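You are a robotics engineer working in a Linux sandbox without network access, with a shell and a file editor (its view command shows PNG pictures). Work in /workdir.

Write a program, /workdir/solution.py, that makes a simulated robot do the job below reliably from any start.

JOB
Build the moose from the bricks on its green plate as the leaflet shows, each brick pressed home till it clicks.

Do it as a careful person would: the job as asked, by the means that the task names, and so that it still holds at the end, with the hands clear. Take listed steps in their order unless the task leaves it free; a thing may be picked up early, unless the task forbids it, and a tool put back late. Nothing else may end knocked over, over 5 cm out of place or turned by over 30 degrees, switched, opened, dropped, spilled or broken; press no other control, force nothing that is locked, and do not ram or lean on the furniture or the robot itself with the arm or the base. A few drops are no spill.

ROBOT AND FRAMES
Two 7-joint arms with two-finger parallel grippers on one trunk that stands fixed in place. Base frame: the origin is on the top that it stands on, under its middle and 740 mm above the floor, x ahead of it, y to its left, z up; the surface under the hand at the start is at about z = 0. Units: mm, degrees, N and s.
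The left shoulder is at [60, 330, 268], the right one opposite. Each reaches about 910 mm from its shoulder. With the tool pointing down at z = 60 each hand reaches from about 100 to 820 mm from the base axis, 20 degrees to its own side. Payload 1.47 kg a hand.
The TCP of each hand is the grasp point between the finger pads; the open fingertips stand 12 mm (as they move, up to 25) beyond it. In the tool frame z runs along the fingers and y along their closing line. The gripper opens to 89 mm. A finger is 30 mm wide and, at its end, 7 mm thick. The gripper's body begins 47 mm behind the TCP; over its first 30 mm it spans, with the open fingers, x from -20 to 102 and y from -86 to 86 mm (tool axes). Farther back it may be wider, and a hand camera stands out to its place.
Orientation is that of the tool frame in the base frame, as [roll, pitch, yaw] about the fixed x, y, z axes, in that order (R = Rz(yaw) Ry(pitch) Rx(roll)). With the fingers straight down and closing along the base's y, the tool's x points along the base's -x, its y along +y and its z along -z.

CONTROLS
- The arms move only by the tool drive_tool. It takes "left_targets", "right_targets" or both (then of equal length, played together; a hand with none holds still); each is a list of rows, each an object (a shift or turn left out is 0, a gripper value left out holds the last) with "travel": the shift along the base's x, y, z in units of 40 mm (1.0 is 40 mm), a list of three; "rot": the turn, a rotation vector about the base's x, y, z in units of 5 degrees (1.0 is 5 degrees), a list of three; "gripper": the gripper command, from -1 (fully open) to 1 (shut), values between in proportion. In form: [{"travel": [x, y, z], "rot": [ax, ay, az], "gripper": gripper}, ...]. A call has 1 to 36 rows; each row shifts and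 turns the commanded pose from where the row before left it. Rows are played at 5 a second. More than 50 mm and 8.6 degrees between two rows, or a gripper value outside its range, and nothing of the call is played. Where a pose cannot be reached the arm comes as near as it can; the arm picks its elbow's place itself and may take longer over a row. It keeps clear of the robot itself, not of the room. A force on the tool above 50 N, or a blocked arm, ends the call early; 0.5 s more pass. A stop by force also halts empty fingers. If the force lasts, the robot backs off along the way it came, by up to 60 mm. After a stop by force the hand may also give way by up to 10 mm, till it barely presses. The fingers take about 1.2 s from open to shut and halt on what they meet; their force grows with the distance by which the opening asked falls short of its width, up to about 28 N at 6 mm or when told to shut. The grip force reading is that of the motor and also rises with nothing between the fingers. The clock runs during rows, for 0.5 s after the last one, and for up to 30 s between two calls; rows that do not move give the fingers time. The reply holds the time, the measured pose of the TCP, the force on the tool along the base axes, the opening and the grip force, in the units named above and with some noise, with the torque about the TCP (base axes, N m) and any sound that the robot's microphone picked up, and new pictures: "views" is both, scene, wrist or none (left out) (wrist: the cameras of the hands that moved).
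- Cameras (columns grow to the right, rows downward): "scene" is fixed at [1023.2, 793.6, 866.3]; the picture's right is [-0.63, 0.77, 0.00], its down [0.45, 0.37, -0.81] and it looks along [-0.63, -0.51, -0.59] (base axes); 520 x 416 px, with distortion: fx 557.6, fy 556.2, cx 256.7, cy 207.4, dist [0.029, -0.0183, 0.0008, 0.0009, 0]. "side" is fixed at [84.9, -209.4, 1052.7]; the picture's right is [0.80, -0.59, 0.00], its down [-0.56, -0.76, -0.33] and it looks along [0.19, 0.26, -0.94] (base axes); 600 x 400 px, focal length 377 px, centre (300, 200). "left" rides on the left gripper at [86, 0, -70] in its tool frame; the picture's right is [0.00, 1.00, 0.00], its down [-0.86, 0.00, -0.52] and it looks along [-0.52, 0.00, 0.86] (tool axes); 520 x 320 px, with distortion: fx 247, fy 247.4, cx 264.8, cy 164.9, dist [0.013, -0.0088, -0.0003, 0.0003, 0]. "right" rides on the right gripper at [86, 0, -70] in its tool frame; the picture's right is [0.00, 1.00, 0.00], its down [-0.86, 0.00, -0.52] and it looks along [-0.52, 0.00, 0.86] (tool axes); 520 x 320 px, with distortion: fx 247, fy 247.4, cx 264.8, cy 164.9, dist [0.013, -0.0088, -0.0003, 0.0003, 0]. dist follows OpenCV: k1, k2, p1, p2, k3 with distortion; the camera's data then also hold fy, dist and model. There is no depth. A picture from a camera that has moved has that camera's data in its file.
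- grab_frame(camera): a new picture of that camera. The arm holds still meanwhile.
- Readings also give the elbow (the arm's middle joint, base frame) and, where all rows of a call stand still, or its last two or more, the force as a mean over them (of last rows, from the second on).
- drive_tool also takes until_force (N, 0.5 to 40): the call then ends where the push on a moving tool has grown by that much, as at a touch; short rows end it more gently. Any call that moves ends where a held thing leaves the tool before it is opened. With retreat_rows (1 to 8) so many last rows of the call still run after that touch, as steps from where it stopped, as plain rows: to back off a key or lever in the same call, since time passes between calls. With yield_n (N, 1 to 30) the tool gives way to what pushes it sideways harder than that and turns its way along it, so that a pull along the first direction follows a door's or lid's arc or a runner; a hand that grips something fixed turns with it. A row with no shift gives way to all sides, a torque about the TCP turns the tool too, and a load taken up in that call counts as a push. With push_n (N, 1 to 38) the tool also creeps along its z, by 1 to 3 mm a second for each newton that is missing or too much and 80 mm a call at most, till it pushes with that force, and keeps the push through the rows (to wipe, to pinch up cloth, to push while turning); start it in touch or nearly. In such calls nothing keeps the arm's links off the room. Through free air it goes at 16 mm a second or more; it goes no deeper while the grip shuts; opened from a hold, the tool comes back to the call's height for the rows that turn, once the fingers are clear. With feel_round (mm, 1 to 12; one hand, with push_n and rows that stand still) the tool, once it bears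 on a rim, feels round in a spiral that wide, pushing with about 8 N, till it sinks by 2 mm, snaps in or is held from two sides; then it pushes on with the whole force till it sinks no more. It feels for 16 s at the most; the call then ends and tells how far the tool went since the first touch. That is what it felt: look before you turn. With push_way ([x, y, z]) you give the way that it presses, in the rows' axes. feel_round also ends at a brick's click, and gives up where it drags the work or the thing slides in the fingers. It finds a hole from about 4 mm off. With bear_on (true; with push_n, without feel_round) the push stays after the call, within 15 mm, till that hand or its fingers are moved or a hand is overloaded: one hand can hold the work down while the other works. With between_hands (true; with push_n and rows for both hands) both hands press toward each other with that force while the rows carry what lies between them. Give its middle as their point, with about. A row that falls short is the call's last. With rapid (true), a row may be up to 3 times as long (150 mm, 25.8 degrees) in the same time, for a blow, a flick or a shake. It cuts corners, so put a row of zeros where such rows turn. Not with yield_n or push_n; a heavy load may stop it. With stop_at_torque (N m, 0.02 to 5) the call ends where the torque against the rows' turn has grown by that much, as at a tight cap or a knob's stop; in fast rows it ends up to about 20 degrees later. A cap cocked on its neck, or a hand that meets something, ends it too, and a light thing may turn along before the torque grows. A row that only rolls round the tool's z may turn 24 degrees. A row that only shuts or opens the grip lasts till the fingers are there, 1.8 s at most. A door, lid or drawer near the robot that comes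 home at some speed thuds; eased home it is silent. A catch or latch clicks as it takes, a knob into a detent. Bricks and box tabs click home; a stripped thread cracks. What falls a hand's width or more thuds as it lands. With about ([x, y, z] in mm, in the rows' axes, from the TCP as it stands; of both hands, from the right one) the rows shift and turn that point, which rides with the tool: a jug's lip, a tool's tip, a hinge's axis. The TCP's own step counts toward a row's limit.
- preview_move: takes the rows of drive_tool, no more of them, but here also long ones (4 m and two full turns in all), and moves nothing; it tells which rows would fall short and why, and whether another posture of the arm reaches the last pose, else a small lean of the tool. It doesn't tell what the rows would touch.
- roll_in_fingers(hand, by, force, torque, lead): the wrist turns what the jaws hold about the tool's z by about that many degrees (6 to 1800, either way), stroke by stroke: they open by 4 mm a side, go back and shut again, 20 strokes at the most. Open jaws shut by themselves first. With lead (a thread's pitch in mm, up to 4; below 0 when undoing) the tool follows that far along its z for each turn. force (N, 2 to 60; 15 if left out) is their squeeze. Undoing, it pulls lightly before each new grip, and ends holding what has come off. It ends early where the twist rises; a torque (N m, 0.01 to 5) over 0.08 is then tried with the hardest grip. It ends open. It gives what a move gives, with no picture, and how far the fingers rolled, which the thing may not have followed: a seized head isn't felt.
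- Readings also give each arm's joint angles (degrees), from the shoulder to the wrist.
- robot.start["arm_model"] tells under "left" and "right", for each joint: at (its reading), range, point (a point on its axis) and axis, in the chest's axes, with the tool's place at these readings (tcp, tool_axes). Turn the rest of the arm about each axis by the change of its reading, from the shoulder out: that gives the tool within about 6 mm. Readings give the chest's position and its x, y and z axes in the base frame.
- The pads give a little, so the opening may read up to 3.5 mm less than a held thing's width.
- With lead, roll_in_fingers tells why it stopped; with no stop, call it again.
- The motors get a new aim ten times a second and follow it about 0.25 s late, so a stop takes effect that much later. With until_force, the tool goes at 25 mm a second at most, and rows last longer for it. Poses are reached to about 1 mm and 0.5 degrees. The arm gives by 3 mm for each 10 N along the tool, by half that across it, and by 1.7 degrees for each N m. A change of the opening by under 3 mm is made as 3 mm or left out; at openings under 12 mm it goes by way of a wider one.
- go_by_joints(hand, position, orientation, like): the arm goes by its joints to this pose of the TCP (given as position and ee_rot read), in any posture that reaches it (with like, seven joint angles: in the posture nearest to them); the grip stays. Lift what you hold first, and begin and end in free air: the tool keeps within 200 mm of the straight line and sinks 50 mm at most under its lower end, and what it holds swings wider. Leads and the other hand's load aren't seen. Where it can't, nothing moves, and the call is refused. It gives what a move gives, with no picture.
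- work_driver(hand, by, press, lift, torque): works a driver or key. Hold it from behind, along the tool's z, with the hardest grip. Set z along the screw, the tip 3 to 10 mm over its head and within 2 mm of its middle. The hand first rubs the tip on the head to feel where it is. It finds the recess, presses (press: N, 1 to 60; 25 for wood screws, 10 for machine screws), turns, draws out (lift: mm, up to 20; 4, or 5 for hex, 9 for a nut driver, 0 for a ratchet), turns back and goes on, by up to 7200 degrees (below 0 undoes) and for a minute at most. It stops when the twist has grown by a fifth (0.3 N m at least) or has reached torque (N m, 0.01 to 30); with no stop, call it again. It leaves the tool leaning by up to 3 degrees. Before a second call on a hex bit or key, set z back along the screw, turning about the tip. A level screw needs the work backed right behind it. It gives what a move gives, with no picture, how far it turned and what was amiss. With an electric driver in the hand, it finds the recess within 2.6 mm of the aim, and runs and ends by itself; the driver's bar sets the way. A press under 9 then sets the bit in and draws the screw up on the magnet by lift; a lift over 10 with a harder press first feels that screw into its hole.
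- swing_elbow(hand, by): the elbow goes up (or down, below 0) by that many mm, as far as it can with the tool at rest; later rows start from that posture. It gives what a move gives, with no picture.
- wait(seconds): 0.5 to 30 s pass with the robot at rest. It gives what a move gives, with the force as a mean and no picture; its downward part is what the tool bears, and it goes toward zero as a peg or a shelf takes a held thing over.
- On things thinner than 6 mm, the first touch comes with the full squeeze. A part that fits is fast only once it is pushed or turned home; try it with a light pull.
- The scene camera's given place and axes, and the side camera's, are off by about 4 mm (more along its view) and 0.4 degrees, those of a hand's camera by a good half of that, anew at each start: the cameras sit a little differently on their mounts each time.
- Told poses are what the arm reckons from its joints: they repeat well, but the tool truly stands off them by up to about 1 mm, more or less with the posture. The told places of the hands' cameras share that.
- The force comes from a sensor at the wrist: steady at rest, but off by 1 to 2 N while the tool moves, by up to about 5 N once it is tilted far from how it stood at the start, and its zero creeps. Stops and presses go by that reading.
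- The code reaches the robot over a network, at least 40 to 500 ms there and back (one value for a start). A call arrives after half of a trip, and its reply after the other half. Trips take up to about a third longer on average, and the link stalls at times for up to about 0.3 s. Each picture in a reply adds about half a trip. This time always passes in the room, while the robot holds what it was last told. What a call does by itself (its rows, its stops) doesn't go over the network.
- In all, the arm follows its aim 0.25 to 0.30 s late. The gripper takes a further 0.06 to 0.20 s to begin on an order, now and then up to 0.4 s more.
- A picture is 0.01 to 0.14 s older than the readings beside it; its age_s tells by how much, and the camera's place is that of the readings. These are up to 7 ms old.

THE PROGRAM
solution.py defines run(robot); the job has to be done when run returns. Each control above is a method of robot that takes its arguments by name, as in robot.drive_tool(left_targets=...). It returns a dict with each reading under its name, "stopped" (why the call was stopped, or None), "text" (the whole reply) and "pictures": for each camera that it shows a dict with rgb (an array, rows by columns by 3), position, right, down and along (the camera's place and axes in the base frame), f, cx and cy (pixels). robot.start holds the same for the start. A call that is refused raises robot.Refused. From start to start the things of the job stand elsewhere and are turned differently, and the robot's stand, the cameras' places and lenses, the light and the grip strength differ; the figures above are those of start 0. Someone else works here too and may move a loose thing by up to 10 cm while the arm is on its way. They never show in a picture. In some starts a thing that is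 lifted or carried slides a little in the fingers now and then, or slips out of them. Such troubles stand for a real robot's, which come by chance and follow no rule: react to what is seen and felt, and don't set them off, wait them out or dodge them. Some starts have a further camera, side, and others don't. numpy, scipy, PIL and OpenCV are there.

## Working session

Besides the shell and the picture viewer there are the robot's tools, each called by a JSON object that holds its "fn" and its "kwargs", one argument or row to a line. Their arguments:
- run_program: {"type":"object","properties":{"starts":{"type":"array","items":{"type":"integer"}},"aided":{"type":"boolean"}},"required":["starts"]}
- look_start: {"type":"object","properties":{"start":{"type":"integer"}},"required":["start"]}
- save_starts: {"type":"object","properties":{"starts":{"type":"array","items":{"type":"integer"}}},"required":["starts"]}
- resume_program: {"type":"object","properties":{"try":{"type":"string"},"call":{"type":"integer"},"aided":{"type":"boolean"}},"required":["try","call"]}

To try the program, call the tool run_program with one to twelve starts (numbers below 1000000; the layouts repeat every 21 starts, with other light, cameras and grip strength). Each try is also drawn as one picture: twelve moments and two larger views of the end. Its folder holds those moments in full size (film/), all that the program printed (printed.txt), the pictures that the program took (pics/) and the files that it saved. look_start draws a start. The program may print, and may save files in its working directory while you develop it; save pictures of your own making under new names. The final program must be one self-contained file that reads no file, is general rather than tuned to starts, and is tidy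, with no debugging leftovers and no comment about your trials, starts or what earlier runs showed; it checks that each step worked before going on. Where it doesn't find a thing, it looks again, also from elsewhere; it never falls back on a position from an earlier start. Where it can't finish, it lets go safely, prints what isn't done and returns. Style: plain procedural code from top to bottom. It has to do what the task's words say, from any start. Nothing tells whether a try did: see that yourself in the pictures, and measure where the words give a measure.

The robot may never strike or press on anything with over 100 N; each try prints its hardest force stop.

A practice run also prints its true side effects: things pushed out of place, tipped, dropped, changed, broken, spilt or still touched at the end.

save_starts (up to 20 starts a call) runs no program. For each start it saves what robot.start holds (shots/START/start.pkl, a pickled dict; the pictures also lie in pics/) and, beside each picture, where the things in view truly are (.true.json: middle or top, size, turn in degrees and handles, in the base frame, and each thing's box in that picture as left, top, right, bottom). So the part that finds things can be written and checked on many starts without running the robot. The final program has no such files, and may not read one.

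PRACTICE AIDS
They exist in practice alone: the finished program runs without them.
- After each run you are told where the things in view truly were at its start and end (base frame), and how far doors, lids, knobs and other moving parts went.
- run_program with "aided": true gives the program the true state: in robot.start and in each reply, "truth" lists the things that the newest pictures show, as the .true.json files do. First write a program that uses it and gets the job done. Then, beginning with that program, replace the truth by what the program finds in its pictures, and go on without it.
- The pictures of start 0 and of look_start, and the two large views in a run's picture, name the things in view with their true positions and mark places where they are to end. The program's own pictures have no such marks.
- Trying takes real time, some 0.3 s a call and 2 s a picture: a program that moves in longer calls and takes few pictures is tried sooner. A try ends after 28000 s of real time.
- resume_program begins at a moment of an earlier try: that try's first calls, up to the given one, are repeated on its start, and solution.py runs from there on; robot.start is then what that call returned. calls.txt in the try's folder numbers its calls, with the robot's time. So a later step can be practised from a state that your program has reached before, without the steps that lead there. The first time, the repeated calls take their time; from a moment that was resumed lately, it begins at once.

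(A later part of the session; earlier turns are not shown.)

```bash
cd /workdir/runs && for s in 83 74 51 54 55 56 58 59 61; do echo "== $s"; awk '/^15 beige/{p=1} p' 020_start$s/log.txt | grep -E "^1[5-8] .* (left|right) |push|LOST|stopped" | sed -E 's/ drift.*//; s/^(1[5-8]) beige [a-z]+ \[[^]]*\] (l|r).*/\n\1\2:/; s/  push/ |/; s/\(-?0\.[0-9]+\)//g; s/ at \[ ?/ @/; s/\]//' | tr -d '\n' | sed -E 's/(1[5-8][lr]:)/\n\1/g' | cut -c1-420; echo; done
```

```text
== 83

15r:
15r: | 4.6/4 4.6/6 @2.7 0.3 | 4.1/5 4.0/4 3.9/6 POP @0.3 0.2 | 0.4/4 CLICK @-0.2 -0.5
15l: | 4.9/6 @2.5 0.  | 3.0/2 3.0/4 2.8/6 @-0. -0.1
16l: | 4.7/6 @2.6 -0.5 | 4.0/4 4.0/6 @0.3 -0.1 | 4.0/5 4.0/4 3.9/5 3.9/8 @0.2 -0.  | 4.2/6 @0.3 -0.4 | 3.9/4 3.9/6 @1.1 0.5 | 3.9/4 POP @-0.1 0.1 | 0.3/2 CLICK @-0.6 0.1
16l: | 4.2/4 4.1/7 @3. 0. | 4.1/4 4.1/6 @0.2 -0.2 | 4.2/4 4.2/6 @-0.2 0.3 | 4.4/4 4.4/7 @0.1 -0.5 | 4.0/4 4.0/5 4.1/5 4.1/7 @1.4 -0.8 | 3.0/1 2.8/6 2.8/6 @-0.8 -0.4 | 2.8/8 2.2/13 0.1/16 -0.9/20 CLICK -1.5/26 CLICK @-0.1 0.4
17r: | 4.4/3 4.2/4 4.2/4 4.2/4 4.2/4 @2.6 -0.3 | 4.2/4 4.2/4 4.2/4 4.2/4 2.9/3 2.4/4 2.4/4 2.4/4 1.7/4 0.7/3 0.7/2 -0.3/4 CLICK @-0.3 0.2
18l: | 4.3/3 4.2/4 4.2/4 @2.7 0.2 | 3.9/2 3.8/5 @-0.2 0.5 | 3.0/2 2.8/3 1.9/4 1.4/4 1.4/4 0.9/4 0.9/4 -0.4/2 CLICK @-0.7 -0.4

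== 74

15r: | 4.4/4 4.4/5 4.3/7 @2.8 0.2 | 3.2/3 2.9/4 2.7/6 @0.1 0.4
16l: | 4.8/5 4.8/7 @2.3 -0.  | 3.9/5 3.9/7 POP @-0. -0. | 0.7/5 CLICK @-0.1 -0.7
16r: | 4.7/4 4.5/7 POP @2.6 0.3 | 0.2/2 CLICK @-0.1 0.8
16l: | 4.4/4 4.4/6 @3. -0.2 | 0.7/4 CLICK @-0.3 -1. 
16r: | 4.5/4 4.5/6 @2.3 -0.1 | 3.3/2 2.7/6 @-0.3 0.2 | 2.8/6 2.1/12 1.1/16 -0.8/18 CLICK -1.6/23 CLICK @-0.6 0.2
17r: | 4.0/3 4.0/3 4.0/3 3.9/5 @3.1 0.4 | 3.2/1 2.8/4 2.7/3 2.7/3 1.5/4 1.4/4 1.4/4 1.4/3 -0.1/3 -0.1/3 -0.3/5 CLICK @-0.5 0.2
18l: | 4.4/4 4.0/3 4.3/3 4.3/6 @2.8 0.1 | 3.9/3 3.9/5 @-0.4 -0.  | 3.5/1 3.5/5 3.4/4 3.4/4 POP @-0.5 -0.1 | 0.7/3 CLICK @-0.4 -0.9
18l: | 3.7/3 3.7/4 3.7/4 3.7/3 3.6/6 @2.5 -0.2 | 4.1/2 4.1/4 4.0/5 @-0.5 0.3 | 2.8/1 2.4/4 2.4/4 2.1/4 1.5/3 0.9/4 0.9/4 0.5/3 0.1/4 0.1/4 0.1/6 CLICK @-0.4 0.1 | 0.6/3 0.3/9 CLICK @-0.1 -0.1

== 51

15l: | 4.3/3 4.2/5 4.2/7 @2.6 -0.  | 3.2/3 3.2/4 3.0/5 2.8/7 @-0.3 -0.4
16r: | 4.6/4 4.3/5 4.3/6 @2.9 -0.2 | 3.5/2 3.3/4 3.1/5 3.1/5 3.0/6 @-0. 0.4 | 2.3/7 1.7/12 0.9/15 -0.9/18 -1.8/22 CLICK -2.5/28 CLICK @-0.7 0.3
17r: | 4.2/3 4.0/4 @2.7 -0.1 | 3.9/4 3.8/4 3.9/4 3.6/5 @-0.1 -0.  | 3.1/1 2.7/2 POP @0.2 -0.3 | -0.3/3 CLICK @-1.5 -1.2
17r: | 5.5/6 @3. 0.1 | 4.1/2 4.1/4 4.1/4 3.8/5 POP @-0.9 0.5 | -0.2/3 CLICK @-1.1 -0.7
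17r: | 5.2/5 @2.9 0.5 | -0.2/3 CLICK @-0.9 -0.9
17r: | 3.6/2 3.5/4 @2.8 0.1 | 4.1/2 4.1/4 @-0.5 -0.  | 4.0/3 4.0/4 @-0.6 -0.5 | 4.1/5 @0.1 -0.3 | 3.5/1 2.8/3 2.7/4 2.7/4 1.3/4 1.1/4 1.1/4 -0.1/5 -0.2/4 POP, CLICK @1. 0. | 0.2/4 CLICK @-0.6 0.6
18r: | 4.2/3 4.2/5 @2.6 0.5 | 3.3/2 3.2/3 2.9/4 2.9/4 2.2/4 2.2/4 2.0/4 1.6/4 1.2/4 0.4/4 CLICK @-0.7 -0.2

== 54

15r: | 4.3/4 4.3/5 4.3/6 4.2/7 @2.5 0.3 | 4.1/5 4.1/6 @-0.3 0.2 | 4.1/2 4.1/7 @0.3 -0.2 | 4.2/5 4.2/6 4.2/6 @-0.2 -0.3 | 4.1/4 4.1/5 4.1/5 4.1/7 @0.8 -0.3 | 3.4/2 2.8/6 2.8/6 @-0.4 -0.1
16l: | 4.5/5 4.5/7 POP @3.2 0.3 | 0.4/4 CLICK @-0.8 -0.5
16l: | 4.7/4 POP @2.3 0.4 | 0.4/3 CLICK @-0.1 -1. 
16l: | 4.5/4 4.4/6 4.4/5 4.4/8 @2.9 0.5 | 2.9/2 2.8/4 2.6/7 @-0.3 -0.5 | 3.0/7 2.2/13 0.2/16 -0.7/19 CLICK -1.4/24 CLICK @-0.5 -0.1
17l: | 4.2/2 4.0/4 @2.5 -0.7 | 3.3/2 2.8/4 2.8/4 2.3/4 2.2/4 2.1/4 0.0/4 CLICK @-0.4 0.2
18l: | 4.7/4 4.5/3 4.5/3 4.4/5 @2.5 -0.2 | 3.3/1 3.1/2 2.2/3 1.2/3 0.3/3 0.3/3 0.0/4 CLICK @-1. 0.1

== 55

15l: | 4.5/4 4.5/5 4.5/6 @1.8 0.2 | 4.1/4 4.0/5 4.0/7 @-0.1 0.  | 4.2/4 4.2/6 @-0.2 -0.2 | 4.0/3 4.0/5 4.0/7 @-0. 0. | 4.0/4 4.0/6 @0.8 0.2 | 3.1/2 2.9/5 2.7/6 @-1.1 0. 
16r: | 4.4/6 4.4/6 @2.1 -0.6 | 3.4/4 3.3/4 3.1/6 @-0.3 0.2 | 2.9/7 2.3/12 1.4/15 -0.3/17 -0.9/24 CLICK -1.4/30 -2.5/33 CLICK @-0.5 -0.1
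17l: | 3.9/3 3.8/4 @2.5 0.1 | 4.4/3 4.4/4 @-1.1 -0.  | 4.2/4 2.6/2 2.1/4 2.1/4 1.2/3 0.3/3 -0.2/4 CLICK @-0.2 0.1
18l: | 4.1/4 3.9/4 3.9/4 3.9/6 @2.9 0.3 | 4.2/5 @0.2 -0.2 | 4.2/4 4.2/4 4.2/4 4.2/5 @-0.1 0.2 | 4.0/4 4.0/4 4.0/3 3.8/6 @-0.6 -0.3 | 0.3/4 CLICK @-0.8 -0.5
18l: | 3.7/3 3.7/4 3.7/4 3.6/4 3.6/6 @2.6 -0.3 | 0.4/3 CLICK @-1.1 -0.5
18l: | 3.8/2 3.8/5 @2.7 0.4 | 4.0/3 4.0/4 4.0/4 4.0/4 4.0/6 @-0.2 -0.  | 4.1/1 4.1/4 POP @-0.6 -0.  | 0.1/3 CLICK @-0.8 -0.6
18l: | 3.9/3 3.9/4 @2.4 0.2 | 4.0/2 4.0/4 4.0/4 3.9/6 @-0.1 -0.2 | 3.7/2 3.7/4 @-0.5 -0.  | 3.8/2 3.7/4 @-0. 0.2 | 4.1/0 3.8/4 3.8/4 3.8/6 @0.7 0.4 | 3.5/2 3.5/4 POP @-1.1 0.5 | 0.4/3 CLICK @-0.8 -0.8
18l: | 3.6/2 3.6/4 @2.5 -0.1 | 4.1/2 4.1/4 @-0.1 -0.1 | 4.2/4 4.2/4 @0. -0. | 4.0/2 4.0/5 @-0.6 -0.2 | 4.0/3 4.0/5 @0.3 0.  | 4.0/3 3.8/4 @-1.7 -0.2 | 0.2/4 CLICK @-0.9 -0.5
18l: | 3.9/3 3.7/3 3.6/3 3.6/5 @2.7 -0.3 | 4.2/3 4.2/3 3.8/5 @-0.7 -1.  | 0.7/4 0.3/8 CLICK @-0.5 -1.2
18l: | 3.9/2 3.6/6 @2.8 0.1 | 4.0/4 @0. 0.2 | 3.9/2 3.9/5 @-0.3 0.1 | 3.9/2 3.9/4 @0.1 0.5 | 3.8/2 POP @0.5 0.2 | 0.3/3 CLICK @-0.4 -0.8
18l: | 3.7/2 3.6/4 @2.8 0.4 | 3.7/2 POP @-0.6 0.3   ['heard: thud', 'stopped in row 12 (left hand): the held thing left the tool; the commanded pose is now the measured one'  stopped left stopped in row 12 (left hand): the held thing left the tool; the commanded pose is now the [ 2. -28.3 77.5 -0.3 0.1 -14.9  LOST [347. 96. 151. | 0.1/3 CLICK @0. -0.9
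18l: | 3.7/2 3.6/5 @3. 0. | 4.2/4 4.2/3 4.0/4 @-0.1 0.8 | 3.9/4 3.9/4 3.9/4 3.9/4 3.8/6 @-0.3 0.3 | 0.3/2 CLICK @-0.7 -0.9
18r: | 4.2/4 4.2/4 4.2/6 @2.6 -0.5 | 4.1/2 3.0/1 2.5/4 2.5/4 2.4/4 2.4/4 0.6/3 0.6/3 0.1/5 0.1/5 0.1/6 -0.0/7 -0.0/7 -0.1/7r CLICK @-0.8 -0.2 | 0.3/4 CLICK -0.1/9 -0.4/14 -0.9/20 -1.3/22 -1.7/26 @-0.2 -0.3

== 56

15l: | 4.2/4 4.2/5 4.1/7 @2.2 0.3 | 3.4/2 3.1/4 2.8/6 @-0.7 -0.3
16l: | 4.6/5 4.6/6 @2.3 0.4 | 3.0/4 3.0/4 2.9/6 POP @-0.2 -0.4 | 2.9/8 CLICK 2.4/12 1.2/16 0.0/18 -1.2/22 CLICK -2.0/27 CLICK @-0.4 -0. 
17l: | 4.1/2 3.9/4 3.9/4 3.9/4 3.7/5 @2.5 -0.4 | 4.1/3 4.4/4 4.4/4 4.3/4 3.8/6 @0.1 0.  | 0.0/2 CLICK @-1.2 1.1
17l: | 3.9/3 3.9/3 3.9/3 3.7/5 @2.5 -0.3 | 3.1/2 2.6/2 2.1/4 1.7/4 0.9/3 0.7/4 0.2/3 0.0/4 CLICK @-1. -0.2
18l: | 6.1/7 @3. 0.7 | 4.0/2 4.0/5 @-0.6 0.1 | 3.8/3 2.8/3 2.8/3 2.2/4 1.9/4 1.1/4 1.1/3 0.4/4 -0.2/3 CLICK @-0.4 -0.1

== 58

15r: | 4.7/4 4.6/6 @2.4 0.  | 3.4/3 3.0/5 3.0/5 2.9/5 2.5/7 @-0.2 0.3
16l: | 4.7/5 4.5/5 4.5/5 4.5/6 4.5/8 @2.4 -0.1 | 3.4/4 3.4/5 3.2/6 @0.1 0.1 | 3.3/6 2.9/10 2.0/14 1.3/16 -0.2/18 CLICK -0.8/22 -1.3/26 CLICK @-0.7 1.3
17r: | 4.1/3 4.1/4 4.1/4 4.0/6 @3. -0.5 | 4.1/4 4.1/4 @-0.1 0.3 | 3.9/3 3.9/4 @-0.6 0.4 | 4.1/3 4.0/5 @-1. 0.2 | 4.2/1 4.2/4 4.2/6 @0.6 -0.2 | 4.0/4 4.0/4 4.0/4 @-0.9 0.3 | 3.7/3 POP @-0.3 0.9 | 0.3/5 CLICK @-0.2 -0.4
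17r: | 3.8/1 3.7/4 3.7/4 3.7/4 3.7/6 @3. 0.1 | 4.1/3 4.1/4 4.2/3 4.0/5 POP @0.3 0.1 | 0.4/4 CLICK @-0.6 -1. 
17r: | 4.0/2 4.0/4 4.0/4 3.9/5 @3.1 0.1 | 4.0/3 4.0/4 @-0.1 0.4 | 3.9/1 4.0/4 @-0.1 0.4 | 3.9/1 3.9/4 3.9/4 3.8/6 @-0.4 -0.5 | 3.8/1 3.7/4 @0.4 -0.  | 3.8/1 3.8/4 @-1. 0.2 | 3.6/3 POP @-0.2 0.9 | 0.5/4 CLICK @0.1 -1.6
17r: | 4.2/2 3.8/4 @2.9 -0.5 | 4.2/3 4.1/4 @-1. 0. | 4.2/2 4.2/4 4.2/4 @-0.6 -0.1 | 3.9/2 3.9/4 @-0.4 0.4 | 3.9/3 3.8/4 @-0.2 0.1 | 4.0/4 POP @-0.9 -0.2 | 0.4/3 CLICK @-0.5 -0.8
17r: | 4.2/3 3.9/4 3.9/4 3.9/4 3.9/4 3.9/4 @2.5 -0.  | 3.2/1 2.7/3 2.3/4 2.3/4 2.3/4 1.2/4 0.8/4 0.7/4 0.0/4 0.0/4 0.0/6 0.0/6 -0.2/8 -0.2/7 POP @-0.1 -0.1 | 0.4/5 CLICK @-1.1 0.3
18r: | 4.7/6 @2.6 0.1 | 2.8/2 2.8/2 2.3/4 1.6/3 1.6/3 0.1/3 0.1/3 -0.4/5 CLICK @-0.7 -0.1 | 0.2/4 CLICK @-0.6 -0.8

== 59

15l: | 4.5/4 4.5/7 @2.7 0.3 | 3.8/4 3.8/6 @0.4 -0.2 | 3.2/1 2.8/5 2.7/6 @-0.6 -0.2
16l: | 4.7/4 4.5/4 4.5/6 @1.2 -0.5 | 3.2/2 3.0/6 @-0. -0.1 | 2.6/8 2.3/12 0.5/15 -0.2/18 CLICK -0.6/25 -1.7/30 CLICK @-0. 0.
17l: | 4.2/3 4.1/4 4.1/4 4.0/5 @2. 0.1 | 3.2/2 2.6/2 2.3/4 1.4/3 0.7/3 -0.2/3 CLICK @-0.5 -0.4
18l: | 4.5/3 4.2/5 @2.8 -0.5 | 3.4/2 3.0/4 2.6/4 2.6/4 0.8/3 0.8/3 0.2/4 CLICK @-0. -0.5

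== 61
  stopped right stopped in row 5 (right hand): the held thing left the tool; the commanded pose is now the [ 0.2 0.2 0.4 0.2 -0.2 0.1  LOST [ 352. -325. 99.
15r: | 5.2/6 @2.1 0.  | 3.5/2 3.3/4 2.3/7 @-0.2 0. 
16r: | 3.8/3 3.8/6 @2.6 -0.2 | 2.8/3 2.8/4 2.8/7 @0.5 -0.5 | 2.2/8 1.5/13 0.5/17 -0.8/20 CLICK -1.6/26 CLICK @-0.2 0.7
17r: | 4.4/4 4.4/3 3.6/3 3.6/3 2.7/3 CLICK @2.8 0. 
18r: | 4.8/4 4.8/4 4.8/4 4.8/4 4.2/6 @2.6 -0.2 | 4.3/2 4.2/5 POP @-0.6 -0.1 | -0.1/5 CLICK @-0.4 1.4
18r: | 5.5/6 @2.6 -0.4 | 2.9/2 2.4/4 2.4/4 1.3/3 1.2/3 0.6/4 0.6/3 0.1/3 CLICK @-0.6 -0.7
```

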